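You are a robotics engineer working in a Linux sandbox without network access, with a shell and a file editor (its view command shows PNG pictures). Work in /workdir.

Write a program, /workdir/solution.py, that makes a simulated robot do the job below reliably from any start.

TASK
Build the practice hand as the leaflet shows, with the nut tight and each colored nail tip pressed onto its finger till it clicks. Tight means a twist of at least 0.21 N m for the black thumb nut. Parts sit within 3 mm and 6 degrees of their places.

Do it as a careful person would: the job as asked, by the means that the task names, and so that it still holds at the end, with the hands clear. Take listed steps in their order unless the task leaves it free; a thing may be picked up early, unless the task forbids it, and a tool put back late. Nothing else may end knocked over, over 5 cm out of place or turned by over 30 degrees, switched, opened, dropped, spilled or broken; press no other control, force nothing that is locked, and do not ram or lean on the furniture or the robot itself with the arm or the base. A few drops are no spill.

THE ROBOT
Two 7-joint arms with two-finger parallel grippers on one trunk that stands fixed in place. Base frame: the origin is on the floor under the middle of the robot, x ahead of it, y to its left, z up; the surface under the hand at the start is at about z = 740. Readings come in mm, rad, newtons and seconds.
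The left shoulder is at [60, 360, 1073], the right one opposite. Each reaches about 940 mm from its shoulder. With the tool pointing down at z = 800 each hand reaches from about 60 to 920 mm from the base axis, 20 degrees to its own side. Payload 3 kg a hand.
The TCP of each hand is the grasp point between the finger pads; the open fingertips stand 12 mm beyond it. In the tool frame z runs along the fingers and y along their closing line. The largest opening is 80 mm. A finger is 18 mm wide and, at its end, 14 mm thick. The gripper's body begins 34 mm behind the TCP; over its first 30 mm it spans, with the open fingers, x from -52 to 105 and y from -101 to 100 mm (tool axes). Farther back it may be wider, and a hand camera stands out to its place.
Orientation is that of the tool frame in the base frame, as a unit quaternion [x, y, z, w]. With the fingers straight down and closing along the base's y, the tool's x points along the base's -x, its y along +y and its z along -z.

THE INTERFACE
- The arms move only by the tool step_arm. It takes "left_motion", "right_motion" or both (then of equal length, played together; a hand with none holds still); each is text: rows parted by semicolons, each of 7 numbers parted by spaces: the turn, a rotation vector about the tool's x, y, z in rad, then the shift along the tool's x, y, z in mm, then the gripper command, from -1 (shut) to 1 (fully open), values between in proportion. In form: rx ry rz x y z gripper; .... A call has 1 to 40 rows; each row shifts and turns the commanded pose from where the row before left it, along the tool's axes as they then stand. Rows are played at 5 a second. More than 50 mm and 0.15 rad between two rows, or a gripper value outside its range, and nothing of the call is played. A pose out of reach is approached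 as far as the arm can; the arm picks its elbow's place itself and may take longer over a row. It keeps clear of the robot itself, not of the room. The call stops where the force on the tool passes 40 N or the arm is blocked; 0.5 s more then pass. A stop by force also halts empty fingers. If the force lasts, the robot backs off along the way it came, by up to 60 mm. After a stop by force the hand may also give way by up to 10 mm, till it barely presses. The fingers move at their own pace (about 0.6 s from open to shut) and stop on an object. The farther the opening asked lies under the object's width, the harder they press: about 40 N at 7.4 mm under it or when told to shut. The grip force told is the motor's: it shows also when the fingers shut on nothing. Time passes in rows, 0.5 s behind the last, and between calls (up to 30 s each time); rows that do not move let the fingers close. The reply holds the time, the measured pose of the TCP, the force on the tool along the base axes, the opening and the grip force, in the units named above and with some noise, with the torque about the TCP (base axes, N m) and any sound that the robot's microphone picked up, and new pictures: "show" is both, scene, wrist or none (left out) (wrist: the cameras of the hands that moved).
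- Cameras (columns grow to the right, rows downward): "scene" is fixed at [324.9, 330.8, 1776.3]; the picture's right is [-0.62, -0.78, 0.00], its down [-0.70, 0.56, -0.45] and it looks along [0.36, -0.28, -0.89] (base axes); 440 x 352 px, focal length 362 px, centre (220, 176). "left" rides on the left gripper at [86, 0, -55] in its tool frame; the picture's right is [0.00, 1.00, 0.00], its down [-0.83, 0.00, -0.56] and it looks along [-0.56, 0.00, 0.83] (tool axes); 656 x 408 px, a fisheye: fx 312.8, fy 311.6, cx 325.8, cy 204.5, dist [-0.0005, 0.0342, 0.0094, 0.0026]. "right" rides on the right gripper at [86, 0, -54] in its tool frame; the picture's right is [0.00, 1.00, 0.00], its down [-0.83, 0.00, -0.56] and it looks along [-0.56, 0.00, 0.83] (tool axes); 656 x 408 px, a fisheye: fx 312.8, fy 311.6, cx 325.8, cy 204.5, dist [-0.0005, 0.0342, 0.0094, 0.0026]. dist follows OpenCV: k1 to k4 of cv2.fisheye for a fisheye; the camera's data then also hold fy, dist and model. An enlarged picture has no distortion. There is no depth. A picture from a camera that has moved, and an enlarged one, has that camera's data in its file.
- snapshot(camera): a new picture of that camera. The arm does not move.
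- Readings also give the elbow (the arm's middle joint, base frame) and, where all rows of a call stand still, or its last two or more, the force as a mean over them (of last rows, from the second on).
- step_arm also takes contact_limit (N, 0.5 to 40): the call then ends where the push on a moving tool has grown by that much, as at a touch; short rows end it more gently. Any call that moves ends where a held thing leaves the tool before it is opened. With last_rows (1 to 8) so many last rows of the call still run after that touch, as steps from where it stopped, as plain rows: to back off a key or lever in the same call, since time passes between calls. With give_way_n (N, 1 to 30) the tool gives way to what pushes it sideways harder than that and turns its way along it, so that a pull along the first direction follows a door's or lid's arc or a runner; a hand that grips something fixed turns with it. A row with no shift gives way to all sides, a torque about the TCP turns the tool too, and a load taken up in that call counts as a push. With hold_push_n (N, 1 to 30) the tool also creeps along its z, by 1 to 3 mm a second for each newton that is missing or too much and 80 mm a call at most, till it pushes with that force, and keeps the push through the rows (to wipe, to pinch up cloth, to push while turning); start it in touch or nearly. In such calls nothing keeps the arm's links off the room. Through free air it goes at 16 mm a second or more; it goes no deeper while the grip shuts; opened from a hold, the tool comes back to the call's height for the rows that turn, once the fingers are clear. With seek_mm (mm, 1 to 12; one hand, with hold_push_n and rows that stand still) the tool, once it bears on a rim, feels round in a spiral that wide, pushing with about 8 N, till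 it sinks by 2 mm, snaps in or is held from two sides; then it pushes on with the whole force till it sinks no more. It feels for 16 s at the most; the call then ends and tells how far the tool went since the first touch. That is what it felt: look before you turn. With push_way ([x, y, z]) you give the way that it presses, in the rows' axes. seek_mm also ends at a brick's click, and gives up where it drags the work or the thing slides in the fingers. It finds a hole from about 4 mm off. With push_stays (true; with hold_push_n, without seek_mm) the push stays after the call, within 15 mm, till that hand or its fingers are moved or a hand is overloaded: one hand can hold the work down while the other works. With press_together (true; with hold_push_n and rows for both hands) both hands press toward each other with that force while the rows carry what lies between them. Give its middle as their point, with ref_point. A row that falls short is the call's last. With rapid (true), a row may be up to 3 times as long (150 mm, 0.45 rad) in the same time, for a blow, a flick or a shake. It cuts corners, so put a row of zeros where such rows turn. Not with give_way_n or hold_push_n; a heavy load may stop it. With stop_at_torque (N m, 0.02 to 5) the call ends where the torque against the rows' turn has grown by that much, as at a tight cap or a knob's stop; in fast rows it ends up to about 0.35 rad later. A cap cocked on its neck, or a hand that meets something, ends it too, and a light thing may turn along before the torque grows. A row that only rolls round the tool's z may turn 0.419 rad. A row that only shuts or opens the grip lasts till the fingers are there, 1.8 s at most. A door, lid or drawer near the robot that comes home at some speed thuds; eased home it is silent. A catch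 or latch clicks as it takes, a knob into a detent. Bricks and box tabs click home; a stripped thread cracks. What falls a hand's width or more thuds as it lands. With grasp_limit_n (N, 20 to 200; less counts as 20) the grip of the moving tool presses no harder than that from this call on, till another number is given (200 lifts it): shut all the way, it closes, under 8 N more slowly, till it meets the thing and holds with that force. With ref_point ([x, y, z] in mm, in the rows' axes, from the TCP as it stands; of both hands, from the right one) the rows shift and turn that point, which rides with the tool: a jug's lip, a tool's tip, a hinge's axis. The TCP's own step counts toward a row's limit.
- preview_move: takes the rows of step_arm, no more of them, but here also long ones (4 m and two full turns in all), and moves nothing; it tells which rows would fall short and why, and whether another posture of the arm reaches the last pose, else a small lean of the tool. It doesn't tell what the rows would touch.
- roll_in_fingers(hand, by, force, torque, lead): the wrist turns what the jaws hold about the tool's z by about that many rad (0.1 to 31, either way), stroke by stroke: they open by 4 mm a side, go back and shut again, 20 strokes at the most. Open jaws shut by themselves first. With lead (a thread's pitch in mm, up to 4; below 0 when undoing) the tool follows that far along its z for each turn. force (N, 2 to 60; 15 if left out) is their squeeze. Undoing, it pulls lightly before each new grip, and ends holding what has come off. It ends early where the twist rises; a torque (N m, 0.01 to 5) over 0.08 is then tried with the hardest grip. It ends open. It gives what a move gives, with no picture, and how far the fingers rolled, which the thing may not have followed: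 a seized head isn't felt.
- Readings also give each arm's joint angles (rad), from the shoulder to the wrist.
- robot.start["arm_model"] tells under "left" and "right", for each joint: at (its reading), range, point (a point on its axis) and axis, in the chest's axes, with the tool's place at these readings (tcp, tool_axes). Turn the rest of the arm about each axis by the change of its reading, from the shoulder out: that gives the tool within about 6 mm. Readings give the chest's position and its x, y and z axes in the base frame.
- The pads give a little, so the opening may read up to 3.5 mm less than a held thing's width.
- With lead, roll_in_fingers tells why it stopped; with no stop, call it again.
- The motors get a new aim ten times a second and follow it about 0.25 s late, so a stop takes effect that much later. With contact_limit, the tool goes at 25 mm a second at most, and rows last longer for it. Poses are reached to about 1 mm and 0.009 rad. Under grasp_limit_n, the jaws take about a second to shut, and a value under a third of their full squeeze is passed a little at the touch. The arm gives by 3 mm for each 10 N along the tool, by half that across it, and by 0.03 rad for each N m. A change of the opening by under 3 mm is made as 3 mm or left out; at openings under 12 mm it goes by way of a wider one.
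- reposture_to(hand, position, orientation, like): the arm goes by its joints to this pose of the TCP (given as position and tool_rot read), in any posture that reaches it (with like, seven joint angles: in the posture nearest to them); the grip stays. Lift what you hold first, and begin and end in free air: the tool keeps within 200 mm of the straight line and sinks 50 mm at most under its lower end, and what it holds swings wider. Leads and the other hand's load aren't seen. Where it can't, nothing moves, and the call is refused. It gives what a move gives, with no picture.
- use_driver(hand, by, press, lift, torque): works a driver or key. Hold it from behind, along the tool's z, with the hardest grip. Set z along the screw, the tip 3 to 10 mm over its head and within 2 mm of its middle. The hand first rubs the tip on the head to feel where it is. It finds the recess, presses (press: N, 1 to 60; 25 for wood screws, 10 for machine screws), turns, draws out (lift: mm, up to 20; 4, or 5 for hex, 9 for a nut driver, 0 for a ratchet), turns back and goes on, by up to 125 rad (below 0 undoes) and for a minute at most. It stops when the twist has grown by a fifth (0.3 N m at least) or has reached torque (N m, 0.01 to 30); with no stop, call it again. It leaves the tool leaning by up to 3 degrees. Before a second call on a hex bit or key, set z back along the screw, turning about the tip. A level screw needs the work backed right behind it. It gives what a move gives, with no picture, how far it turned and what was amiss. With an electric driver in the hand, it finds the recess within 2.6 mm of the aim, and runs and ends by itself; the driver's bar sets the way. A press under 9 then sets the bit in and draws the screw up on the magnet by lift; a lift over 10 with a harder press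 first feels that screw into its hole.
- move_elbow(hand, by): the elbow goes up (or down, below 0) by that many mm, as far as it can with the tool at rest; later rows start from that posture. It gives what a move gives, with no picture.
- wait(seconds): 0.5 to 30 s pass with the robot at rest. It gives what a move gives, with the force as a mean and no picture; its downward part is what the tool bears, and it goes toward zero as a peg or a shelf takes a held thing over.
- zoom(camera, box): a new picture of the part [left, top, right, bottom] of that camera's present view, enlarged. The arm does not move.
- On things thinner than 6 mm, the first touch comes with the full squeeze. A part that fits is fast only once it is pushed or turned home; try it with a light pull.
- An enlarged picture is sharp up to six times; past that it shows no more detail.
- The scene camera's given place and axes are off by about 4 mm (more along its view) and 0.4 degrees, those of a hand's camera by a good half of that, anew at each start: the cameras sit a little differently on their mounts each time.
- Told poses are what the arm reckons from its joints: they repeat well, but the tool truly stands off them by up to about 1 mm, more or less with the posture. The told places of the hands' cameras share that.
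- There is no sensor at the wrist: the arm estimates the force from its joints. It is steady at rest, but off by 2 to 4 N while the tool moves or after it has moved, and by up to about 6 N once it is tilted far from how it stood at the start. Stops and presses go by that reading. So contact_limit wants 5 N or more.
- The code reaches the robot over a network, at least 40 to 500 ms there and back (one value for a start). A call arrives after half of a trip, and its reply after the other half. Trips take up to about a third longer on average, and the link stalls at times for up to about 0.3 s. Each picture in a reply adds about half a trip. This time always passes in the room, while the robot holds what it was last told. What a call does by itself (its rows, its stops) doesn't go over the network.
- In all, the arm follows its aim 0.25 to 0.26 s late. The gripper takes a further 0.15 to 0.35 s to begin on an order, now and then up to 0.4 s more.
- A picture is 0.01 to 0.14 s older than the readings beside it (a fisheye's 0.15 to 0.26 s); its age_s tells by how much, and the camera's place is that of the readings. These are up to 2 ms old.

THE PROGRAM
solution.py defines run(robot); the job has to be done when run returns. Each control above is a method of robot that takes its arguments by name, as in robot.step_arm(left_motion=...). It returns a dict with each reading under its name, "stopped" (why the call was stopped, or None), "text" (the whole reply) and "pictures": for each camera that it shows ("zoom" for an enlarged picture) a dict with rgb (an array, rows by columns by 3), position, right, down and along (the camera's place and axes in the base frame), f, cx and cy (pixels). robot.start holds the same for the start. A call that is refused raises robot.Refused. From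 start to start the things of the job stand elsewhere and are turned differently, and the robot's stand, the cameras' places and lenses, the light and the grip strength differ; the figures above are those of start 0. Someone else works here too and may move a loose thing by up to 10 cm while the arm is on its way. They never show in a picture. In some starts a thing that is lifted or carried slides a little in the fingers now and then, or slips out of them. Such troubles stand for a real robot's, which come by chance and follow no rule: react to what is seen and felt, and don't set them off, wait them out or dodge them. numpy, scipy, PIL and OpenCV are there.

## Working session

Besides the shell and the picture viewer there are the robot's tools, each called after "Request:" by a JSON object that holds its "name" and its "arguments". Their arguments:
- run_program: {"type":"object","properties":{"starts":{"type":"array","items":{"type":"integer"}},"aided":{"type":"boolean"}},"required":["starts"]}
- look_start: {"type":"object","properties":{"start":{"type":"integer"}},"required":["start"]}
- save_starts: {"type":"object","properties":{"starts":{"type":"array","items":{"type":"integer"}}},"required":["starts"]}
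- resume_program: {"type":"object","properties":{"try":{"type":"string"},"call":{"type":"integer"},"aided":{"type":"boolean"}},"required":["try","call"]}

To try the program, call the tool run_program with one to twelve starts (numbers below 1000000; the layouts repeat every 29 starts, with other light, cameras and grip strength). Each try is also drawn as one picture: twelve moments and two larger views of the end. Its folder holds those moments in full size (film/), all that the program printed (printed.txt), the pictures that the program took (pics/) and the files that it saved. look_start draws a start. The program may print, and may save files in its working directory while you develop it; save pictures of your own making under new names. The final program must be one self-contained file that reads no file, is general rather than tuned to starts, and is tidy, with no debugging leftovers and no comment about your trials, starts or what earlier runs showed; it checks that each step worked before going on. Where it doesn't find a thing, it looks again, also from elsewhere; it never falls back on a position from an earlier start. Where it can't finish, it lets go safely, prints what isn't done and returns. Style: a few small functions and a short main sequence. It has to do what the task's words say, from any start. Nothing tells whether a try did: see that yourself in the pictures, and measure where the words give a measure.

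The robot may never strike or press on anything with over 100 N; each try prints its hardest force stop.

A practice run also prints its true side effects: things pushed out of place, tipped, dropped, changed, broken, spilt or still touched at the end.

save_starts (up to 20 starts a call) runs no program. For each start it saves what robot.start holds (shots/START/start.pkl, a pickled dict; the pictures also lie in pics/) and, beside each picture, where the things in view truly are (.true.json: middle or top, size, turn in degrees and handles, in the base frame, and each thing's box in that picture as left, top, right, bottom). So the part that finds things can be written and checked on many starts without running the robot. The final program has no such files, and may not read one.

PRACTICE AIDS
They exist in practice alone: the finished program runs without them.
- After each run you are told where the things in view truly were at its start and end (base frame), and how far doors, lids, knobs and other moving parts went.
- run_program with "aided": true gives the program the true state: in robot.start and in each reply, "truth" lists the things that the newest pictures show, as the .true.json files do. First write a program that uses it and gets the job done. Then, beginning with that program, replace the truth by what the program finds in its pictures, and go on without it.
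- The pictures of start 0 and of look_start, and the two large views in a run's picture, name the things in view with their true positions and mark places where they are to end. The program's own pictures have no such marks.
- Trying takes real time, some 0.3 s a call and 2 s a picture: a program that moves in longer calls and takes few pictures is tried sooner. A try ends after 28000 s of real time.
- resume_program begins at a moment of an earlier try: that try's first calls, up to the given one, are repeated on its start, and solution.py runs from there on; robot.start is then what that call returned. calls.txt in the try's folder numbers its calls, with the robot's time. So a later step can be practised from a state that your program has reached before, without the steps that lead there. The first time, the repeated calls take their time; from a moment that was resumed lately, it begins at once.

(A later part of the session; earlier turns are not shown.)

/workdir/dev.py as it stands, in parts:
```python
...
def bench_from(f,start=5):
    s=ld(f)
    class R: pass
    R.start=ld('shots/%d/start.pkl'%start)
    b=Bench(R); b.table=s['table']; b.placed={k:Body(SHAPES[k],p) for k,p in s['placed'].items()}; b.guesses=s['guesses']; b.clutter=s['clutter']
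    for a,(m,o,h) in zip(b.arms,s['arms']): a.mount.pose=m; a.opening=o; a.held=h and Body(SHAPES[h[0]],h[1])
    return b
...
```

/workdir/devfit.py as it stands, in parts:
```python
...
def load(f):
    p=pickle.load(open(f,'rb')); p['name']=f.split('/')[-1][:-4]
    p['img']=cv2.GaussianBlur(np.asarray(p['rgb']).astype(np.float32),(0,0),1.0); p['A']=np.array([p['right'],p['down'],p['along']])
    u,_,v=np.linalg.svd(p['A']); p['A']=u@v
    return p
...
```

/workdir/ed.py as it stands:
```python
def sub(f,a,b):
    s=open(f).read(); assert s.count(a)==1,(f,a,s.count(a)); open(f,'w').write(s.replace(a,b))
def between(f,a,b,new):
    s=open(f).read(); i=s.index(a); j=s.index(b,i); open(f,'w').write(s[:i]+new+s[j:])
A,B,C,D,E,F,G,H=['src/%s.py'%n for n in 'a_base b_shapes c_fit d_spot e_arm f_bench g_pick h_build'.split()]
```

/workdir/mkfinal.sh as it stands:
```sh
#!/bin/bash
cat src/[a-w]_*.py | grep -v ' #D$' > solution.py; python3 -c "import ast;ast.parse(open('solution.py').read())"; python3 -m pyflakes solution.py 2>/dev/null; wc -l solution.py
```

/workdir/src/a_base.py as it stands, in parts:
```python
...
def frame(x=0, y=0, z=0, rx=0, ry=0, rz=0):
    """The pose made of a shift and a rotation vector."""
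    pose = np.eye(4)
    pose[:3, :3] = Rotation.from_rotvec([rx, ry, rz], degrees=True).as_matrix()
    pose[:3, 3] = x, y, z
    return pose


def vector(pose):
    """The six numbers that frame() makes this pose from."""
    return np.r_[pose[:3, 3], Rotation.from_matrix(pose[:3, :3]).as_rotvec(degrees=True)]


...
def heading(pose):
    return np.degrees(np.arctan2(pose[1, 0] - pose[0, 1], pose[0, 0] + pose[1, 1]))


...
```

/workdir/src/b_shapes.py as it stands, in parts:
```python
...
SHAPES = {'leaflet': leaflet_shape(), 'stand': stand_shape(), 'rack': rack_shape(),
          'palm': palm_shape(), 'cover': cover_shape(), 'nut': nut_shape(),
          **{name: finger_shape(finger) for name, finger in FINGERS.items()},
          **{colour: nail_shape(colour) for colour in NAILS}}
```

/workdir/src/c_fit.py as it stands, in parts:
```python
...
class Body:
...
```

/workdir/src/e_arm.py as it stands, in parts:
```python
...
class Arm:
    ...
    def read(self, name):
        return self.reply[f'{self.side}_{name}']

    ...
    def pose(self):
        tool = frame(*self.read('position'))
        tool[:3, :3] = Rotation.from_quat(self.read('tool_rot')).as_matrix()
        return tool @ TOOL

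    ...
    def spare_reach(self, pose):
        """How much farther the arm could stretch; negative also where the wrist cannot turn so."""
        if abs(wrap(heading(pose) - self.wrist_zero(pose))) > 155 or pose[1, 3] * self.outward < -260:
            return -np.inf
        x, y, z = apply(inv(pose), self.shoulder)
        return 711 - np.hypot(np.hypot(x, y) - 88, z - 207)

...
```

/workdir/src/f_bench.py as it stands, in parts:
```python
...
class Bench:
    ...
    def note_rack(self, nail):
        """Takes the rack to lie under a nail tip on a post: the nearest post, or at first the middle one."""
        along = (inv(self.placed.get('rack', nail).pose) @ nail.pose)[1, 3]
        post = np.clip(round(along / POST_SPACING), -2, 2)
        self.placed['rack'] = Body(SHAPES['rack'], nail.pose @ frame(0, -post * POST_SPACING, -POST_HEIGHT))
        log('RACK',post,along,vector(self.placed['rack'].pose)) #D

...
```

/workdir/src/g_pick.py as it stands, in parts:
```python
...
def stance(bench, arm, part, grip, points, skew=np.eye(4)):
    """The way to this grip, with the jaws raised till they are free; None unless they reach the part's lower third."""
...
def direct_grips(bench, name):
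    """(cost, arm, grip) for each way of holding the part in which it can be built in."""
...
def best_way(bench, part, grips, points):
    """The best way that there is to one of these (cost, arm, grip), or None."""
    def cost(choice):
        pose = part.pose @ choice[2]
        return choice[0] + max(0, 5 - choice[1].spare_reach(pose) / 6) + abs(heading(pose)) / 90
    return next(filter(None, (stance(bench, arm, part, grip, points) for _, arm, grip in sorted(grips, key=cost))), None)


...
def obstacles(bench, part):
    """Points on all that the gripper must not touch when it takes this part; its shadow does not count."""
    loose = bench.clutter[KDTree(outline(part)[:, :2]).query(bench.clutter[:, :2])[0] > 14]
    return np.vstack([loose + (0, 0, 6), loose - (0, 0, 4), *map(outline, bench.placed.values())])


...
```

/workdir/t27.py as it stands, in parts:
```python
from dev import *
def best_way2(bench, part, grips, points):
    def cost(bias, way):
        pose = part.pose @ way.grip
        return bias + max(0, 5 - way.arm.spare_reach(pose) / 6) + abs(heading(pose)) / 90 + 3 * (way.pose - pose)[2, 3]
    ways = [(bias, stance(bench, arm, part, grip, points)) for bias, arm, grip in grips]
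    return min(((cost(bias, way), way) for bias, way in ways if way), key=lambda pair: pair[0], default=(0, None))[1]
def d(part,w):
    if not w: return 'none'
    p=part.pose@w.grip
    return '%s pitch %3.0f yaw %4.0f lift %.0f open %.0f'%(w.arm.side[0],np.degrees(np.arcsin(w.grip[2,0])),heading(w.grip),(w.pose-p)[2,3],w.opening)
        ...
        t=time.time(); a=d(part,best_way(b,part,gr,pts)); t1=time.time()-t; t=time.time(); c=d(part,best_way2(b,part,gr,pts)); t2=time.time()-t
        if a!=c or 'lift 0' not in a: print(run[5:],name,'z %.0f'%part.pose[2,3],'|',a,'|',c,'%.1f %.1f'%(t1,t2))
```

```bash
cd /workdir && cat > t28.py <<'EOF'
exec(open('t27.py').read().split('for run in')[0])
b=bench_from('runs/034_start47/state_orange.pkl',5); name='purple'
part=Body(SHAPES[name],frame(848.85,179.3,757.92,rz=13.13)); b.note_rack(part); pts=obstacles(b,part); gr=list(direct_grips(b,name))
print(d(part,best_way(b,part,gr,pts)),'|',d(part,best_way2(b,part,gr,pts)))
for c,a,g in gr: print('%.1f'%c,a.side,'%.0f'%np.degrees(np.arcsin(g[2,0])),'%.0f'%heading(g),'reach %.0f'%a.spare_reach(part.pose@g),d(part,stance(b,a,part,g,pts)))
print(vector(b.placed['leaflet'].pose))
EOF
python3 t28.py; grep -n -A14 '^\[33[012]\]' runs/034_start47/texts.txt | grep -E '^\S*\[|left_(position|width|finger|tool)' | cut -c1-200
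```

```text
l pitch   6 yaw    0 lift 3 open 30 | l pitch   6 yaw    0 lift 3 open 30
15.0 left 15 0 reach 28 none
12.0 left 12 0 reach 21 none
9.0 left 9 0 reach 13 none
6.0 left 6 0 reach 4 l pitch   6 yaw    0 lift 3 open 30
3.0 left 3 0 reach -5 none
0.0 left 0 0 reach -14 none
3.0 left -3 0 reach -23 none
6.0 left -6 0 reach -33 none
9.0 left -9 0 reach -43 none
12.0 left -12 0 reach -54 none
15.0 left -15 0 reach -64 none
14.0 left 6 180 reach -33 none
11.0 left 3 180 reach -23 none
8.0 left 0 180 reach -14 none
11.0 left -3 180 reach -5 none
14.0 left -6 180 reach 4 l pitch  -6 yaw  180 lift 0 open 30
17.0 left -9 180 reach 13 l pitch  -9 yaw  180 lift 0 open 30
20.0 left -12 180 reach 21 l pitch -12 yaw  180 lift 0 open 30
23.0 left -15 180 reach 28 l pitch -15 yaw  180 lift 0 open 30
15.0 right 15 0 reach -114 none
12.0 right 12 0 reach -122 none
9.0 right 9 0 reach -131 none
6.0 right 6 0 reach -140 none
3.0 right 3 0 reach -149 none
0.0 right 0 0 reach -159 none
3.0 right -3 0 reach -169 none
6.0 right -6 0 reach -179 none
9.0 right -9 0 reach -190 none
12.0 right -12 0 reach -201 none
15.0 right -15 0 reach -212 none
14.0 right 6 180 reach -179 none
11.0 right 3 180 reach -169 none
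8.0 right 0 180 reach -159 none
11.0 right -3 180 reach -149 none
14.0 right -6 180 reach -140 none
17.0 right -9 180 reach -131 none
20.0 right -12 180 reach -122 none
23.0 right -15 180 reach -114 none
[918.72  64.38 739.07   1.55   0.23   4.22]
4980:[330] step_arm {'left_motion': '0.00000 0.00000 0.00000 0.00000 0.00000 0.00000 -1.00000'} 
4982-left_position: [845.7, 177.4, 777.2]
4983-left_tool_rot: [-0.116, 0.992, 0.005, 0.055]
4987-left_width: 0.0
4988-left_finger_force: 20.1
5003:[331] step_arm {'left_motion': '0.00000 0.00000 0.00000 0.00000 0.00000 0.00000 -0.25750'} 
5005-left_position: [845.6, 177.6, 777.3]
5006-left_tool_rot: [-0.116, 0.992, 0.006, 0.053]
5010-left_width: 29.9
5011-left_finger_force: 0.0
5026:[332] step_arm {'left_motion': '0.00000 0.00000 0.00000 -0.00000 -0.00000 -5.71429 -0.25750;'} 
5028-left_position: [840.8, 177.6, 812.4]
5029-left_tool_rot: [-0.116, 0.992, 0.006, 0.053]
5032-left_width: 29.9
5033-left_finger_force: 0.1
```

```bash
cd /workdir && python3 - <<'EOF'
from ed import *
between(G,'def best_way(','def awkward_ways','''def best_way(bench, part, grips, points):
    """The best way that there is to one of these (cost, arm, grip), or None; raised jaws hold less surely."""
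    def cost(way):
        pose = part.pose @ way.grip
        return max(0, 5 - way.arm.spare_reach(pose) / 6) + abs(heading(pose)) / 90 + 4 * (way.pose - pose)[2, 3]
    ways = [(bias, stance(bench, arm, part, grip, points)) for bias, arm, grip in grips]
    return min(((bias + cost(way), way) for bias, way in ways if way), key=lambda pair: pair[0], default=(0, None))[1]


''')
EOF
sed -i 's/+ 3 \* (way.pose/+ 4 * (way.pose/' t27.py; cp t27.py t27b.py; python3 - <<'EOF'
s=open('/workdir/t27.py').read()
s=s.replace("def best_way2(","""def best_way1(bench, part, grips, points):
    def cost(choice):
        pose = part.pose @ choice[2]
        return choice[0] + max(0, 5 - choice[1].spare_reach(pose) / 6) + abs(heading(pose)) / 90
    return next(filter(None, (stance(bench, arm, part, grip, points) for _, arm, grip in sorted(grips, key=cost))), None)
def best_way2(""").replace("best_way(b,","best_way1(b,").replace("best_way2(b,","best_way(b,").replace("if a!=c or 'lift 0' not in a","if a!=c")
open('/workdir/t27b.py','w').write(s)
EOF
python3 t28.py | head -1; time python3 t27b.py; ./mkfinal.sh; python3 unused.py
```

```text
l pitch  -6 yaw  180 lift 0 open 30 | l pitch  -6 yaw  180 lift 0 open 30
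1485 solution.py
unused def run
unused def __post_init__
unused locals spot {'merit'}
longest line 139
[('fit', 28), ('grasp', 28), ('hand_over', 26), ('examine', 26)]
real	1m50.304s
user	1m49.272s
sys	0m0.186s
```

Request:
{"name": "run_program", "arguments": {"starts": [20,21,22,23,24,25,26,27,28,62,63,64]}}

```text
start 20: the program ran to its end; ended at 1036 s after 419 calls; force stops 0; side effects: none; picture: runs/035_start20/film.png
truly, at the start (base frame, mm): practice hand palm middle [706.0, 263.0, 749.0], turned -123.0 degrees; practice hand cover middle [853.0, 480.0, 746.0], turned -124.0 degrees; practice thumb middle [805.0, -164.0, 749.0], turned 120.0 degrees; practice index finger middle [634.0, -423.0, 749.0], turned -66.0 degrees; practice middle finger middle [890.0, -392.0, 749.0], turned -176.0 degrees; practice ring finger middle [630.0, -315.0, 749.0], turned -107.0 degrees; practice little finger middle [716.0, -228.0, 749.0], turned -85.0 degrees; black thumb nut middle [605.0, 493.0, 748.0], turned 53.0 degrees; teal nail tip middle [849.0, 233.0, 762.0], turned -82.0 degrees; red nail tip middle [829.0, 366.0, 762.0], turned -82.0 degrees; pink nail tip middle [842.0, 277.0, 762.0], turned -82.0 degrees; purple nail tip middle [855.0, 188.0, 762.0], turned -82.0 degrees; orange nail tip middle [836.0, 322.0, 762.0], turned -82.0 degrees; nail tip holder middle [844.0, 277.0, 751.0], turned -82.0 degrees
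truly, at the end (base frame, mm): practice hand palm middle [744.0, 10.0, 771.0], turned -89.0 degrees; practice hand cover middle [744.0, 9.0, 786.0], turned -90.0 degrees; practice thumb middle [722.0, 67.0, 775.0], turned -149.0 degrees; practice index finger middle [672.0, 51.0, 775.0], turned -112.0 degrees; practice middle finger middle [665.0, 22.0, 775.0], turned -95.0 degrees; practice ring finger middle [669.0, -8.0, 775.0], turned -78.0 degrees; practice little finger middle [680.0, -35.0, 775.0], turned -61.0 degrees; black thumb nut middle [741.0, 10.0, 801.0], turned 13.0 degrees; teal nail tip middle [706.0, 99.0, 782.0], turned -148.0 degrees; red nail tip middle [630.0, 65.0, 782.0], turned -112.0 degrees; pink nail tip middle [618.0, 26.0, 782.0], turned -95.0 degrees; purple nail tip middle [626.0, -16.0, 782.0], turned -80.0 degrees; orange nail tip middle [646.0, -50.0, 782.0], turned -62.0 degrees
cover: it has been moved; looking for it again
The hand is built.

start 21: the program ran to its end; ended at 968 s after 379 calls; force stops 0; side effects: none; picture: runs/035_start21/film.png
truly, at the start (base frame, mm): practice hand palm middle [543.0, 195.0, 749.0], turned 115.0 degrees; practice hand cover middle [598.0, 325.0, 746.0], turned 4.0 degrees; practice thumb middle [775.0, -412.0, 749.0], turned -127.0 degrees; practice index finger middle [475.0, -56.0, 749.0], turned -7.0 degrees; practice middle finger middle [654.0, -234.0, 749.0], turned 153.0 degrees; practice ring finger middle [767.0, -103.0, 749.0], turned 81.0 degrees; practice little finger middle [501.0, -231.0, 749.0], turned -63.0 degrees; black thumb nut middle [818.0, 274.0, 748.0], turned -138.0 degrees; teal nail tip middle [747.0, 224.0, 762.0],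 turned -87.0 degrees; red nail tip middle [741.0, 359.0, 762.0], turned -87.0 degrees; pink nail tip middle [745.0, 269.0, 762.0], turned -87.0 degrees; purple nail tip middle [750.0, 179.0, 762.0], turned -87.0 degrees; orange nail tip middle [743.0, 314.0, 762.0], turned -87.0 degrees; leaflet middle [934.0, 17.0, 873.0], turned -89.0 degrees; nail tip holder middle [747.0, 269.0, 751.0], turned -87.0 degrees
truly, at the end (base frame, mm): practice hand palm middle [695.0, 10.0, 771.0], turned -90.0 degrees; practice hand cover middle [695.0, 10.0, 786.0], turned -90.0 degrees; practice thumb middle [674.0, 67.0, 775.0], turned -150.0 degrees; practice index finger middle [623.0, 52.0, 775.0], turned -112.0 degrees; practice middle finger middle [617.0, 23.0, 775.0], turned -96.0 degrees; practice ring finger middle [620.0, -6.0, 775.0], turned -80.0 degrees; practice little finger middle [630.0, -33.0, 775.0], turned -63.0 degrees; black thumb nut middle [691.0, 10.0, 801.0], turned 163.0 degrees; teal nail tip middle [658.0, 100.0, 782.0], turned -149.0 degrees; red nail tip middle [582.0, 67.0, 782.0], turned -112.0 degrees; pink nail tip middle [570.0, 28.0, 782.0], turned -96.0 degrees; purple nail tip middle [576.0, -13.0, 782.0], turned -81.0 degrees; orange nail tip middle [596.0, -47.0, 782.0], turned -64.0 degrees
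palm: it slipped out of the jaws; looking for it again
cover: it slipped out of the jaws; looking for it again
The hand is built.

start 22: the program ran to its end; ended at 999 s after 339 calls; force stops 0; side effects: none; picture: runs/035_start22/film.png
truly, at the start (base frame, mm): practice hand palm middle [614.0, 251.0, 749.0], turned -160.0 degrees; practice hand cover middle [572.0, 391.0, 746.0], turned 75.0 degrees; practice thumb middle [844.0, -177.0, 749.0], turned -3.0 degrees; practice index finger middle [614.0, -288.0, 749.0], turned 148.0 degrees; practice middle finger middle [756.0, -125.0, 749.0], turned -135.0 degrees; practice ring finger middle [623.0, -83.0, 749.0], turned 46.0 degrees; practice little finger middle [623.0, -174.0, 749.0], turned 101.0 degrees; black thumb nut middle [695.0, 447.0, 748.0], turned 82.0 degrees; teal nail tip middle [783.0, 284.0, 762.0], turned -94.0 degrees; red nail tip middle [792.0, 419.0, 762.0], turned -94.0 degrees; pink nail tip middle [786.0, 329.0, 762.0], turned -94.0 degrees; purple nail tip middle [780.0, 239.0, 762.0], turned -94.0 degrees; orange nail tip middle [789.0, 374.0, 762.0], turned -94.0 degrees; nail tip holder middle [788.0, 329.0, 751.0], turned -94.0 degrees
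truly, at the end (base frame, mm): practice hand palm middle [694.0, 59.0, 771.0], turned -88.0 degrees; practice hand cover middle [695.0, 59.0, 786.0], turned -90.0 degrees; practice thumb middle [671.0, 116.0, 775.0], turned -149.0 degrees; practice index finger middle [621.0, 101.0, 775.0], turned -112.0 degrees; practice middle finger middle [615.0, 70.0, 775.0], turned -94.0 degrees; practice ring finger middle [620.0, 41.0, 775.0], turned -78.0 degrees; practice little finger middle [631.0, 14.0, 775.0], turned -61.0 degrees; black thumb nut middle [691.0, 60.0, 801.0], turned 33.0 degrees; teal nail tip middle [655.0, 149.0, 782.0], turned -148.0 degrees; red nail tip middle [580.0, 115.0, 782.0], turned -113.0 degrees; pink nail tip middle [568.0, 74.0, 782.0], turned -94.0 degrees; purple nail tip middle [576.0, 33.0, 782.0], turned -79.0 degrees; orange nail tip middle [597.0, -1.0, 782.0], turned -62.0 degrees
The hand is built.

start 23: the program ran to its end; ended at 1034 s after 387 calls; force stops 0; side effects: none; picture: runs/035_start23/film.png
truly, at the start (base frame, mm): practice hand palm middle [493.0, 244.0, 749.0], turned -97.0 degrees; practice hand cover middle [548.0, 440.0, 746.0], turned 141.0 degrees; practice thumb middle [484.0, -140.0, 749.0], turned 162.0 degrees; practice index finger middle [643.0, -225.0, 749.0], turned 47.0 degrees; practice middle finger middle [662.0, -114.0, 749.0], turned -161.0 degrees; practice ring finger middle [534.0, -28.0, 749.0], turned -74.0 degrees; practice little finger middle [656.0, -383.0, 749.0], turned 177.0 degrees; black thumb nut middle [764.0, 564.0, 748.0], turned -70.0 degrees; teal nail tip middle [688.0, 397.0, 762.0], turned -90.0 degrees; red nail tip middle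 [688.0, 532.0, 762.0], turned -90.0 degrees; pink nail tip middle [688.0, 442.0, 762.0], turned -90.0 degrees; purple nail tip middle [688.0, 352.0, 762.0], turned -90.0 degrees; orange nail tip middle [688.0, 487.0, 762.0], turned -90.0 degrees
truly, at the end (base frame, mm): practice hand palm middle [695.0, 110.0, 771.0], turned -90.0 degrees; practice hand cover middle [694.0, 109.0, 786.0], turned -90.0 degrees; practice thumb middle [673.0, 167.0, 775.0], turned -148.0 degrees; practice index finger middle [623.0, 152.0, 775.0], turned -112.0 degrees; practice middle finger middle [616.0, 122.0, 775.0], turned -95.0 degrees; practice ring finger middle [620.0, 93.0, 775.0], turned -79.0 degrees; practice little finger middle [630.0, 66.0, 775.0], turned -62.0 degrees; black thumb nut middle [691.0, 110.0, 801.0], turned -119.0 degrees; teal nail tip middle [657.0, 199.0, 782.0], turned -147.0 degrees; red nail tip middle [582.0, 166.0, 782.0], turned -112.0 degrees; pink nail tip middle [570.0, 127.0, 782.0], turned -96.0 degrees; purple nail tip middle [577.0, 84.0, 782.0], turned -79.0 degrees; orange nail tip middle [596.0, 51.0, 782.0], turned -62.0 degrees; nail tip holder middle [690.0, 442.0, 751.0], turned -90.0 degrees
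index: it has been moved; looking for it again
index: it slipped out of the jaws; looking for it again
The hand is built.

start 24: the program ran to its end; ended at 992 s after 352 calls; force stops 0; side effects: none; picture: runs/035_start24/film.png
truly, at the start (base frame, mm): practice hand palm middle [566.0, 250.0, 749.0], turned 86.0 degrees; practice hand cover middle [528.0, 420.0, 746.0], turned 170.0 degrees; practice thumb middle [826.0, -17.0, 749.0], turned -50.0 degrees; practice index finger middle [620.0, -304.0, 749.0], turned -153.0 degrees; practice middle finger middle [728.0, -232.0, 749.0], turned -156.0 degrees; practice ring finger middle [494.0, -104.0, 749.0], turned -126.0 degrees; practice little finger middle [659.0, -80.0, 749.0], turned 103.0 degrees; black thumb nut middle [630.0, 495.0, 748.0], turned -43.0 degrees; teal nail tip middle [786.0, 326.0, 762.0], turned -79.0 degrees; red nail tip middle [760.0, 458.0, 762.0], turned -79.0 degrees; pink nail tip middle [778.0, 370.0, 762.0], turned -79.0 degrees; purple nail tip middle [795.0, 281.0, 762.0], turned -79.0 degrees; orange nail tip middle [769.0, 414.0, 762.0], turned -79.0 degrees; nail tip holder middle [779.0, 370.0, 751.0], turned -79.0 degrees
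truly, at the end (base frame, mm): practice hand palm middle [695.0, 59.0, 771.0], turned -90.0 degrees; practice hand cover middle [695.0, 60.0, 786.0], turned -90.0 degrees; practice thumb middle [674.0, 117.0, 775.0], turned -151.0 degrees; practice index finger middle [623.0, 103.0, 775.0], turned -113.0 degrees; practice middle finger middle [616.0, 72.0, 775.0], turned -95.0 degrees; practice ring finger middle [620.0, 44.0, 775.0], turned -81.0 degrees; practice little finger middle [630.0, 16.0, 775.0], turned -62.0 degrees; black thumb nut middle [691.0, 60.0, 801.0], turned -97.0 degrees; teal nail tip middle [659.0, 150.0, 782.0], turned -150.0 degrees; red nail tip middle [583.0, 118.0, 782.0], turned -113.0 degrees; pink nail tip middle [570.0, 77.0, 782.0], turned -96.0 degrees; purple nail tip middle [576.0, 37.0, 782.0], turned -81.0 degrees; orange nail tip middle [596.0, 2.0, 782.0], turned -63.0 degrees
The hand is built.

start 25: the program ran to its end; ended at 890 s after 355 calls; force stops 0; side effects: none; picture: runs/035_start25/film.png
truly, at the start (base frame, mm): practice hand palm middle [637.0, 135.0, 749.0], turned 75.0 degrees; practice hand cover middle [442.0, 235.0, 746.0], turned 35.0 degrees; practice thumb middle [439.0, -275.0, 749.0], turned 161.0 degrees; practice index finger middle [599.0, -439.0, 749.0], turned 117.0 degrees; practice middle finger middle [720.0, -315.0, 749.0], turned 46.0 degrees; practice ring finger middle [618.0, -219.0, 749.0], turned -43.0 degrees; practice little finger middle [613.0, -351.0, 749.0], turned 36.0 degrees; black thumb nut middle [798.0, 462.0, 748.0], turned 34.0 degrees; teal nail tip middle [760.0, 211.0, 762.0], turned -102.0 degrees; red nail tip middle [789.0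, 343.0, 762.0], turned -102.0 degrees; pink nail tip middle [770.0, 255.0, 762.0], turned -102.0 degrees; purple nail tip middle [750.0, 167.0, 762.0], turned -102.0 degrees; orange nail tip middle [779.0, 299.0, 762.0], turned -102.0 degrees; nail tip holder middle [771.0, 255.0, 751.0], turned -102.0 degrees
truly, at the end (base frame, mm): practice hand palm middle [694.0, -40.0, 771.0], turned -90.0 degrees; practice hand cover middle [695.0, -40.0, 786.0], turned -90.0 degrees; practice thumb middle [674.0, 17.0, 775.0], turned -150.0 degrees; practice index finger middle [623.0, 3.0, 775.0], turned -112.0 degrees; practice middle finger middle [616.0, -26.0, 775.0], turned -97.0 degrees; practice ring finger middle [618.0, -56.0, 775.0], turned -79.0 degrees; practice little finger middle [629.0, -83.0, 775.0], turned -62.0 degrees; black thumb nut middle [691.0, -40.0, 801.0], turned -19.0 degrees; teal nail tip middle [658.0, 50.0, 782.0], turned -149.0 degrees; red nail tip middle [582.0, 17.0, 782.0], turned -112.0 degrees; pink nail tip middle [569.0, -21.0, 782.0], turned -97.0 degrees; purple nail tip middle [575.0, -63.0, 782.0], turned -81.0 degrees; orange nail tip middle [594.0, -98.0, 782.0], turned -64.0 degrees
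middle: it has been moved; looking for it again
The hand is built.

start 26: the program ran to its end; ended at 1017 s after 365 calls; force stops 0; side effects: none; picture: runs/035_start26/film.png
truly, at the start (base frame, mm): practice hand palm middle [595.0, 220.0, 749.0], turned -90.0 degrees; practice hand cover middle [502.0, 379.0, 746.0], turned 21.0 degrees; practice thumb middle [591.0, -467.0, 749.0], turned 79.0 degrees; practice index finger middle [528.0, -325.0, 749.0], turned -69.0 degrees; practice middle finger middle [726.0, -146.0, 749.0], turned 20.0 degrees; practice ring finger middle [525.0, -163.0, 749.0], turned -116.0 degrees; practice little finger middle [781.0, -265.0, 749.0], turned 114.0 degrees; black thumb nut middle [416.0, 177.0, 748.0], turned -46.0 degrees; teal nail tip middle [708.0, 228.0, 762.0], turned -84.0 degrees; red nail tip middle [693.0, 362.0, 762.0], turned -84.0 degrees; pink nail tip middle [703.0, 273.0, 762.0], turned -84.0 degrees; purple nail tip middle [713.0, 183.0, 762.0], turned -84.0 degrees; orange nail tip middle [698.0, 317.0, 762.0], turned -84.0 degrees; nail tip holder middle [705.0, 273.0, 751.0], turned -84.0 degrees
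truly, at the end (base frame, mm): practice hand palm middle [645.0, 10.0, 771.0], turned -90.0 degrees; practice hand cover middle [645.0, 9.0, 786.0], turned -90.0 degrees; practice thumb middle [624.0, 67.0, 775.0], turned -150.0 degrees; practice index finger middle [573.0, 53.0, 775.0], turned -112.0 degrees; practice middle finger middle [566.0, 23.0, 775.0], turned -96.0 degrees; practice ring finger middle [569.0, -6.0, 775.0], turned -80.0 degrees; practice little finger middle [579.0, -33.0, 775.0], turned -63.0 degrees; black thumb nut middle [641.0, 10.0, 801.0], turned -111.0 degrees; teal nail tip middle [608.0, 100.0, 782.0], turned -150.0 degrees; red nail tip middle [532.0, 67.0, 782.0], turned -113.0 degrees; pink nail tip middle [519.0, 28.0, 782.0], turned -97.0 degrees; purple nail tip middle [525.0, -13.0, 782.0], turned -81.0 degrees; orange nail tip middle [544.0, -47.0, 782.0], turned -64.0 degrees; nail tip holder middle [705.0, 273.0, 751.0], turned -84.0 degrees
palm: something is in the way of the jaws; looking for it again
The hand is built.

start 27: the program ran to its end; ended at 954 s after 349 calls; force stops 0; side effects: none; picture: runs/035_start27/film.png
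truly, at the start (base frame, mm): practice hand palm middle [598.0, 160.0, 749.0], turned -120.0 degrees; practice hand cover middle [603.0, 337.0, 746.0], turned -130.0 degrees; practice thumb middle [754.0, -471.0, 749.0], turned 143.0 degrees; practice index finger middle [483.0, -422.0, 749.0], turned -179.0 degrees; practice middle finger middle [773.0, -170.0, 749.0], turned 99.0 degrees; practice ring finger middle [821.0, -70.0, 749.0], turned -5.0 degrees; practice little finger middle [633.0, -329.0, 749.0], turned -16.0 degrees; black thumb nut middle [754.0, 425.0, 748.0], turned -160.0 degrees; teal nail tip middle [759.0, 171.0, 762.0], turned -114.0 degrees; red nail tip middle [813.0, 295.0, 762.0], turned -114.0 degrees; pink nail tip middle [777.0, 212.0, 762.0], turned -114.0 degrees; purple nail tip middle [741.0, 130.0, 762.0], turned -114.0 degrees; orange nail tip middle [795.0, 253.0, 762.0], turned -114.0 degrees; nail tip holder middle [778.0, 212.0, 751.0], turned -114.0 degrees
truly, at the end (base frame, mm): practice hand palm middle [695.0, -40.0, 771.0], turned -90.0 degrees; practice hand cover middle [695.0, -40.0, 786.0], turned -90.0 degrees; practice thumb middle [674.0, 17.0, 775.0], turned -150.0 degrees; practice index finger middle [623.0, 3.0, 775.0], turned -112.0 degrees; practice middle finger middle [616.0, -27.0, 775.0], turned -96.0 degrees; practice ring finger middle [620.0, -57.0, 775.0], turned -80.0 degrees; practice little finger middle [630.0, -83.0, 775.0], turned -63.0 degrees; black thumb nut middle [691.0, -40.0, 801.0], turned 138.0 degrees; teal nail tip middle [658.0, 49.0, 782.0], turned -149.0 degrees; red nail tip middle [582.0, 17.0, 782.0], turned -112.0 degrees; pink nail tip middle [570.0, -23.0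, 782.0], turned -96.0 degrees; purple nail tip middle [576.0, -64.0, 782.0], turned -80.0 degrees; orange nail tip middle [595.0, -98.0, 782.0], turned -64.0 degrees
The hand is built.

start 28: the program ran to its end; ended at 879 s after 340 calls; force stops 0; side effects: none; picture: runs/035_start28/film.png
truly, at the start (base frame, mm): practice hand palm middle [551.0, 222.0, 749.0], turned 40.0 degrees; practice hand cover middle [557.0, 404.0, 746.0], turned 120.0 degrees; practice thumb middle [711.0, -470.0, 749.0], turned -155.0 degrees; practice index finger middle [695.0, -339.0, 749.0], turned -130.0 degrees; practice middle finger middle [685.0, -236.0, 749.0], turned 105.0 degrees; practice ring finger middle [571.0, -174.0, 749.0], turned -85.0 degrees; practice little finger middle [467.0, -115.0, 749.0], turned -56.0 degrees; black thumb nut middle [685.0, 177.0, 748.0], turned 113.0 degrees; teal nail tip middle [776.0, 188.0, 762.0], turned -96.0 degrees; red nail tip middle [791.0, 323.0, 762.0], turned -96.0 degrees; pink nail tip middle [781.0, 233.0, 762.0], turned -96.0 degrees; purple nail tip middle [771.0, 144.0, 762.0], turned -96.0 degrees; orange nail tip middle [786.0, 278.0, 762.0], turned -96.0 degrees; nail tip holder middle [782.0, 233.0, 751.0], turned -96.0 degrees
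truly, at the end (base frame, mm): practice hand palm middle [695.0, -40.0, 771.0], turned -91.0 degrees; practice hand cover middle [695.0, -41.0, 786.0], turned -90.0 degrees; practice thumb middle [674.0, 18.0, 775.0], turned -149.0 degrees; practice index finger middle [624.0, 4.0, 775.0], turned -112.0 degrees; practice middle finger middle [617.0, -25.0, 775.0], turned -97.0 degrees; practice ring finger middle [619.0, -55.0, 775.0], turned -80.0 degrees; practice little finger middle [630.0, -82.0, 775.0], turned -62.0 degrees; black thumb nut middle [691.0, -40.0, 801.0], turned 68.0 degrees; teal nail tip middle [658.0, 51.0, 782.0], turned -149.0 degrees; red nail tip middle [583.0, 18.0, 782.0], turned -112.0 degrees; pink nail tip middle [570.0, -19.0, 782.0], turned -97.0 degrees; purple nail tip middle [576.0, -62.0, 782.0], turned -80.0 degrees; orange nail tip middle [595.0, -97.0, 782.0], turned -63.0 degrees
The hand is built.

start 62: the program ran to its end; ended at 921 s after 362 calls; force stops 0; side effects: none; picture: runs/035_start62/film.png
truly, at the start (base frame, mm): practice hand palm middle [627.0, 140.0, 749.0], turned -122.0 degrees; practice hand cover middle [609.0, 302.0, 746.0], turned -154.0 degrees; practice thumb middle [636.0, -228.0, 749.0], turned 166.0 degrees; practice index finger middle [807.0, -131.0, 749.0], turned 35.0 degrees; practice middle finger middle [552.0, -275.0, 749.0], turned 12.0 degrees; practice ring finger middle [794.0, -407.0, 749.0], turned 170.0 degrees; practice little finger middle [515.0, -404.0, 749.0], turned -109.0 degrees; black thumb nut middle [686.0, 440.0, 748.0], turned 108.0 degrees; teal nail tip middle [804.0, 180.0, 762.0], turned -101.0 degrees; red nail tip middle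 [830.0, 313.0, 762.0], turned -101.0 degrees; pink nail tip middle [813.0, 224.0, 762.0], turned -101.0 degrees; purple nail tip middle [796.0, 136.0, 762.0], turned -101.0 degrees; orange nail tip middle [822.0, 268.0, 762.0], turned -101.0 degrees; nail tip holder middle [815.0, 224.0, 751.0], turned -101.0 degrees
truly, at the end (base frame, mm): practice hand palm middle [695.0, -40.0, 771.0], turned -91.0 degrees; practice hand cover middle [695.0, -41.0, 786.0], turned -90.0 degrees; practice thumb middle [675.0, 17.0, 775.0], turned -149.0 degrees; practice index finger middle [623.0, 4.0, 775.0], turned -111.0 degrees; practice middle finger middle [617.0, -24.0, 775.0], turned -98.0 degrees; practice ring finger middle [619.0, -54.0, 775.0], turned -82.0 degrees; practice little finger middle [629.0, -82.0, 775.0], turned -64.0 degrees; black thumb nut middle [691.0, -40.0, 801.0], turned 51.0 degrees; teal nail tip middle [659.0, 50.0, 782.0], turned -149.0 degrees; red nail tip middle [582.0, 17.0, 782.0], turned -111.0 degrees; pink nail tip middle [570.0, -18.0, 782.0], turned -98.0 degrees; purple nail tip middle [576.0, -60.0, 782.0], turned -83.0 degrees; orange nail tip middle [594.0, -95.0, 782.0], turned -65.0 degrees
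The hand is built.

start 63: the program ran to its end; ended at 830 s after 315 calls; force stops 1, the hardest at 40 N; side effects: none; picture: runs/035_start63/film.png
truly, at the start (base frame, mm): practice hand palm middle [611.0, 450.0, 749.0], turned -86.0 degrees; practice hand cover middle [557.0, 304.0, 746.0], turned -53.0 degrees; practice thumb middle [762.0, -287.0, 749.0], turned -4.0 degrees; practice index finger middle [435.0, -386.0, 749.0], turned 62.0 degrees; practice middle finger middle [620.0, -292.0, 749.0], turned -5.0 degrees; practice ring finger middle [739.0, -181.0, 749.0], turned 135.0 degrees; practice little finger middle [677.0, -528.0, 749.0], turned -25.0 degrees; black thumb nut middle [483.0, 182.0, 748.0], turned 15.0 degrees; teal nail tip middle [790.0, 167.0, 762.0], turned -89.0 degrees; red nail tip middle [788.0, 302.0, 762.0], turned -89.0 degrees; pink nail tip middle [789.0, 212.0, 762.0], turned -89.0 degrees; purple nail tip middle [790.0, 122.0, 762.0], turned -89.0 degrees; orange nail tip middle [789.0, 257.0, 762.0], turned -89.0 degrees; nail tip holder middle [791.0, 212.0, 751.0], turned -89.0 degrees
truly, at the end (base frame, mm): practice hand palm middle [695.0, -40.0, 771.0], turned -92.0 degrees; practice hand cover middle [695.0, -41.0, 786.0], turned -90.0 degrees; practice thumb middle [675.0, 18.0, 775.0], turned -149.0 degrees; practice index finger middle [624.0, 4.0, 775.0], turned -111.0 degrees; practice middle finger middle [617.0, -24.0, 775.0], turned -98.0 degrees; practice ring finger middle [619.0, -54.0, 775.0], turned -81.0 degrees; practice little finger middle [629.0, -81.0, 775.0], turned -63.0 degrees; black thumb nut middle [691.0, -40.0, 801.0], turned -34.0 degrees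; teal nail tip middle [659.0, 50.0, 782.0], turned -150.0 degrees; red nail tip middle [582.0, 18.0, 782.0], turned -111.0 degrees; pink nail tip middle [570.0, -17.0, 782.0], turned -98.0 degrees; purple nail tip middle [576.0, -60.0, 782.0], turned -81.0 degrees; orange nail tip middle [594.0, -96.0, 782.0], turned -63.0 degrees
The hand is built.

start 64: the program ran to its end; ended at 895 s after 352 calls; force stops 0; side effects: none; picture: runs/035_start64/film.png
truly, at the start (base frame, mm): practice hand palm middle [847.0, 301.0, 749.0], turned -90.0 degrees; practice hand cover middle [620.0, 372.0, 746.0], turned -56.0 degrees; practice thumb middle [798.0, 111.0, 749.0], turned 46.0 degrees; practice index finger middle [473.0, -44.0, 749.0], turned -62.0 degrees; practice middle finger middle [554.0, -340.0, 749.0], turned 143.0 degrees; practice ring finger middle [588.0, -206.0, 749.0], turned -124.0 degrees; practice little finger middle [786.0, -133.0, 749.0], turned 76.0 degrees; black thumb nut middle [749.0, 438.0, 748.0], turned 171.0 degrees; teal nail tip middle [736.0, 234.0, 762.0], turned -97.0 degrees; red nail tip middle [753.0, 368.0, 762.0], turned -97.0 degrees; pink nail tip middle [741.0, 278.0, 762.0], turned -97.0 degrees; purple nail tip middle [730.0, 189.0, 762.0], turned -97.0 degrees; orange nail tip middle [747.0, 323.0, 762.0], turned -97.0 degrees; nail tip holder middle [743.0, 278.0, 751.0], turned -97.0 degrees
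truly, at the end (base frame, mm): practice hand palm middle [695.0, 10.0, 771.0], turned -89.0 degrees; practice hand cover middle [695.0, 9.0, 786.0], turned -90.0 degrees; practice thumb middle [672.0, 66.0, 775.0], turned -146.0 degrees; practice index finger middle [622.0, 52.0, 775.0], turned -112.0 degrees; practice middle finger middle [616.0, 22.0, 775.0], turned -95.0 degrees; practice ring finger middle [620.0, -8.0, 775.0], turned -79.0 degrees; practice little finger middle [631.0, -34.0, 775.0], turned -62.0 degrees; black thumb nut middle [691.0, 10.0, 801.0], turned 117.0 degrees; teal nail tip middle [655.0, 98.0, 782.0], turned -146.0 degrees; red nail tip middle [581.0, 66.0, 782.0], turned -112.0 degrees; pink nail tip middle [569.0, 26.0, 782.0], turned -94.0 degrees; purple nail tip middle [577.0, -16.0, 782.0], turned -79.0 degrees; orange nail tip middle [596.0, -49.0, 782.0], turned -64.0 degrees
The hand is built.
```

View /workdir/runs/035_start22/film.png

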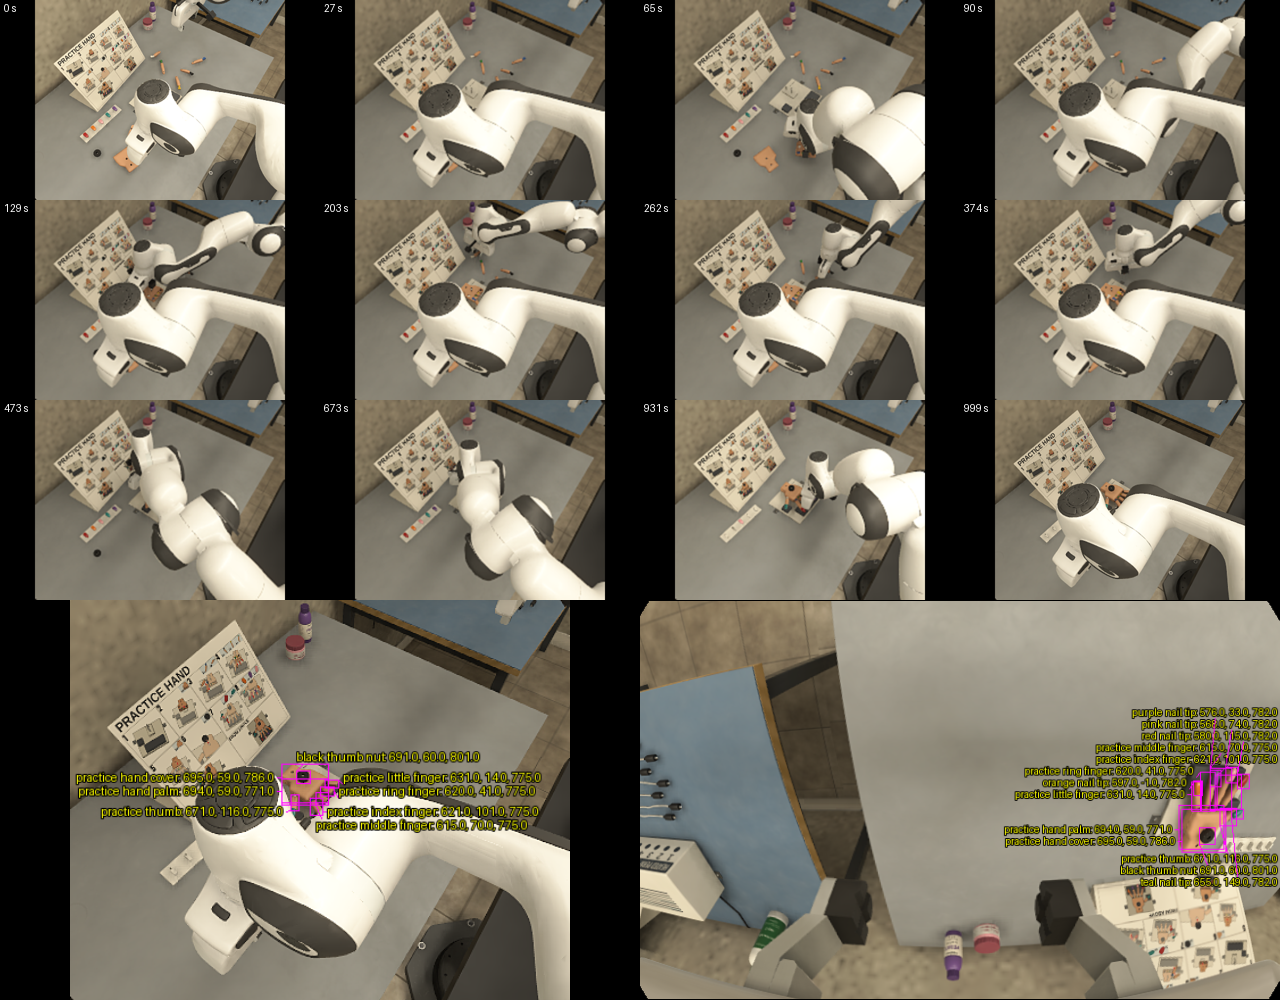

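```bash
cd /workdir; cp solution.py old/final035.py; cp -r src old/src035; ls runs/035_start22 runs/035_start22/film; ls shots/5 shots/5/pics; python3 -c "
import json,glob
for f in glob.glob('shots/5/pics/*scene*.true.json'):
    T=json.load(open(f)); print(type(T)); 
    for t in (T if isinstance(T,list) else T.items()): print(t)
"
```

```text
runs/035_start22:
calls.txt
film
film.png
pics
printed.txt
solution.py

runs/035_start22/film:
00_0s.png
01_27s.png
02_65s.png
03_90s.png
04_129s.png
05_203s.png
06_262s.png
07_374s.png
08_473s.png
09_673s.png
10_931s.png
11_999s.png
shots/5:
pics
start.pkl

shots/5/pics:
000_left.json
000_left.png
000_left.true.json
000_right.json
000_right.png
000_right.true.json
000_scene.json
000_scene.png
000_scene.true.json
<class 'dict'>
('time_s', 0.0)
('things', [{'name': 'practice hand palm', 'centre': [611.0, 450.0, 749.0], 'size': [86.0, 100.0, 18.0], 'yaw': -86.0, 'tilt': 0, 'foot_top_z': [740.0, 758.0], 'box': [49, 152, 89, 167]}, {'name': 'practice hand cover', 'centre': [557.0, 304.0, 746.0], 'size': [86.0, 100.0, 13.0], 'yaw': -53.0, 'tilt': 0, 'foot_top_z': [740.0, 753.0], 'box': [56, 168, 93, 183]}, {'name': 'practice thumb', 'centre': [762.0, -287.0, 749.0], 'size': [25.0, 75.0, 18.0], 'yaw': -4.0, 'tilt': 0, 'foot_top_z': [740.0, 758.0], 'box': [277, 205, 302, 222]}, {'name': 'practice index finger', 'centre': [435.0, -386.0, 749.0], 'size': [22.0, 89.0, 18.0], 'yaw': 62.0, 'tilt': 0, 'foot_top_z': [740.0, 758.0], 'box': [189, 275, 242, 292]}, {'name': 'practice middle finger', 'centre': [620.0, -292.0, 749.0], 'size': [18.0, 97.0, 18.0], 'yaw': -5.0, 'tilt': 0, 'foot_top_z': [740.0, 758.0], 'box': [230, 222, 267, 245]}, {'name': 'practice ring finger', 'centre': [739.0, -181.0, 749.0], 'size': [19.0, 91.0, 18.0], 'yaw': 135.0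, 'tilt': 0, 'foot_top_z': [740.0, 758.0], 'box': [244, 194, 252, 211]}, {'name': 'practice little finger', 'centre': [677.0, -528.0, 749.0], 'size': [22.0, 77.0, 18.0], 'yaw': -25.0, 'tilt': 0, 'foot_top_z': [740.0, 758.0], 'box': [354, 252, 381, 280]}, {'name': 'black thumb nut', 'centre': [483.0, 182.0, 748.0], 'size': [32.0, 32.0, 16.0], 'yaw': 15.0, 'tilt': 0, 'foot_top_z': [740.0, 756.0], 'box': [68, 186, 82, 195]}, {'name': 'teal nail tip', 'centre': [790.0, 167.0, 762.0], 'size': [16.0, 27.0, 7.0], 'yaw': -89.0, 'tilt': 0, 'foot_top_z': [758.0, 765.0], 'box': [168, 160, 177, 165]}, {'name': 'red nail tip', 'centre': [788.0, 302.0, 762.0], 'size': [16.0, 27.0, 7.0], 'yaw': -89.0, 'tilt': 0, 'foot_top_z': [758.0, 765.0]}, {'name': 'pink nail tip', 'centre': [789.0, 212.0, 762.0], 'size': [16.0, 27.0, 7.0], 'yaw': -89.0, 'tilt': 0, 'foot_top_z': [758.0, 765.0]}, {'name': 'purple nail tip', 'centre': [790.0, 122.0, 762.0], 'size': [16.0, 27.0, 7.0], 'yaw': -89.0, 'tilt': 0, 'foot_top_z': [758.0, 765.0], 'box': [178, 163, 187, 168]}, {'name': 'orange nail tip', 'centre': [789.0, 257.0, 762.0], 'size': [16.0, 27.0, 7.0], 'yaw': -89.0, 'tilt': 0, 'foot_top_z': [758.0, 765.0]}, {'name': 'nail tip holder', 'centre': [791.0, 212.0, 751.0], 'size': [224.0, 48.0, 22.0], 'yaw': -89.0, 'tilt': 0, 'foot_top_z': [740.0, 762.0], 'box': [136, 155, 193, 176]}])
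```

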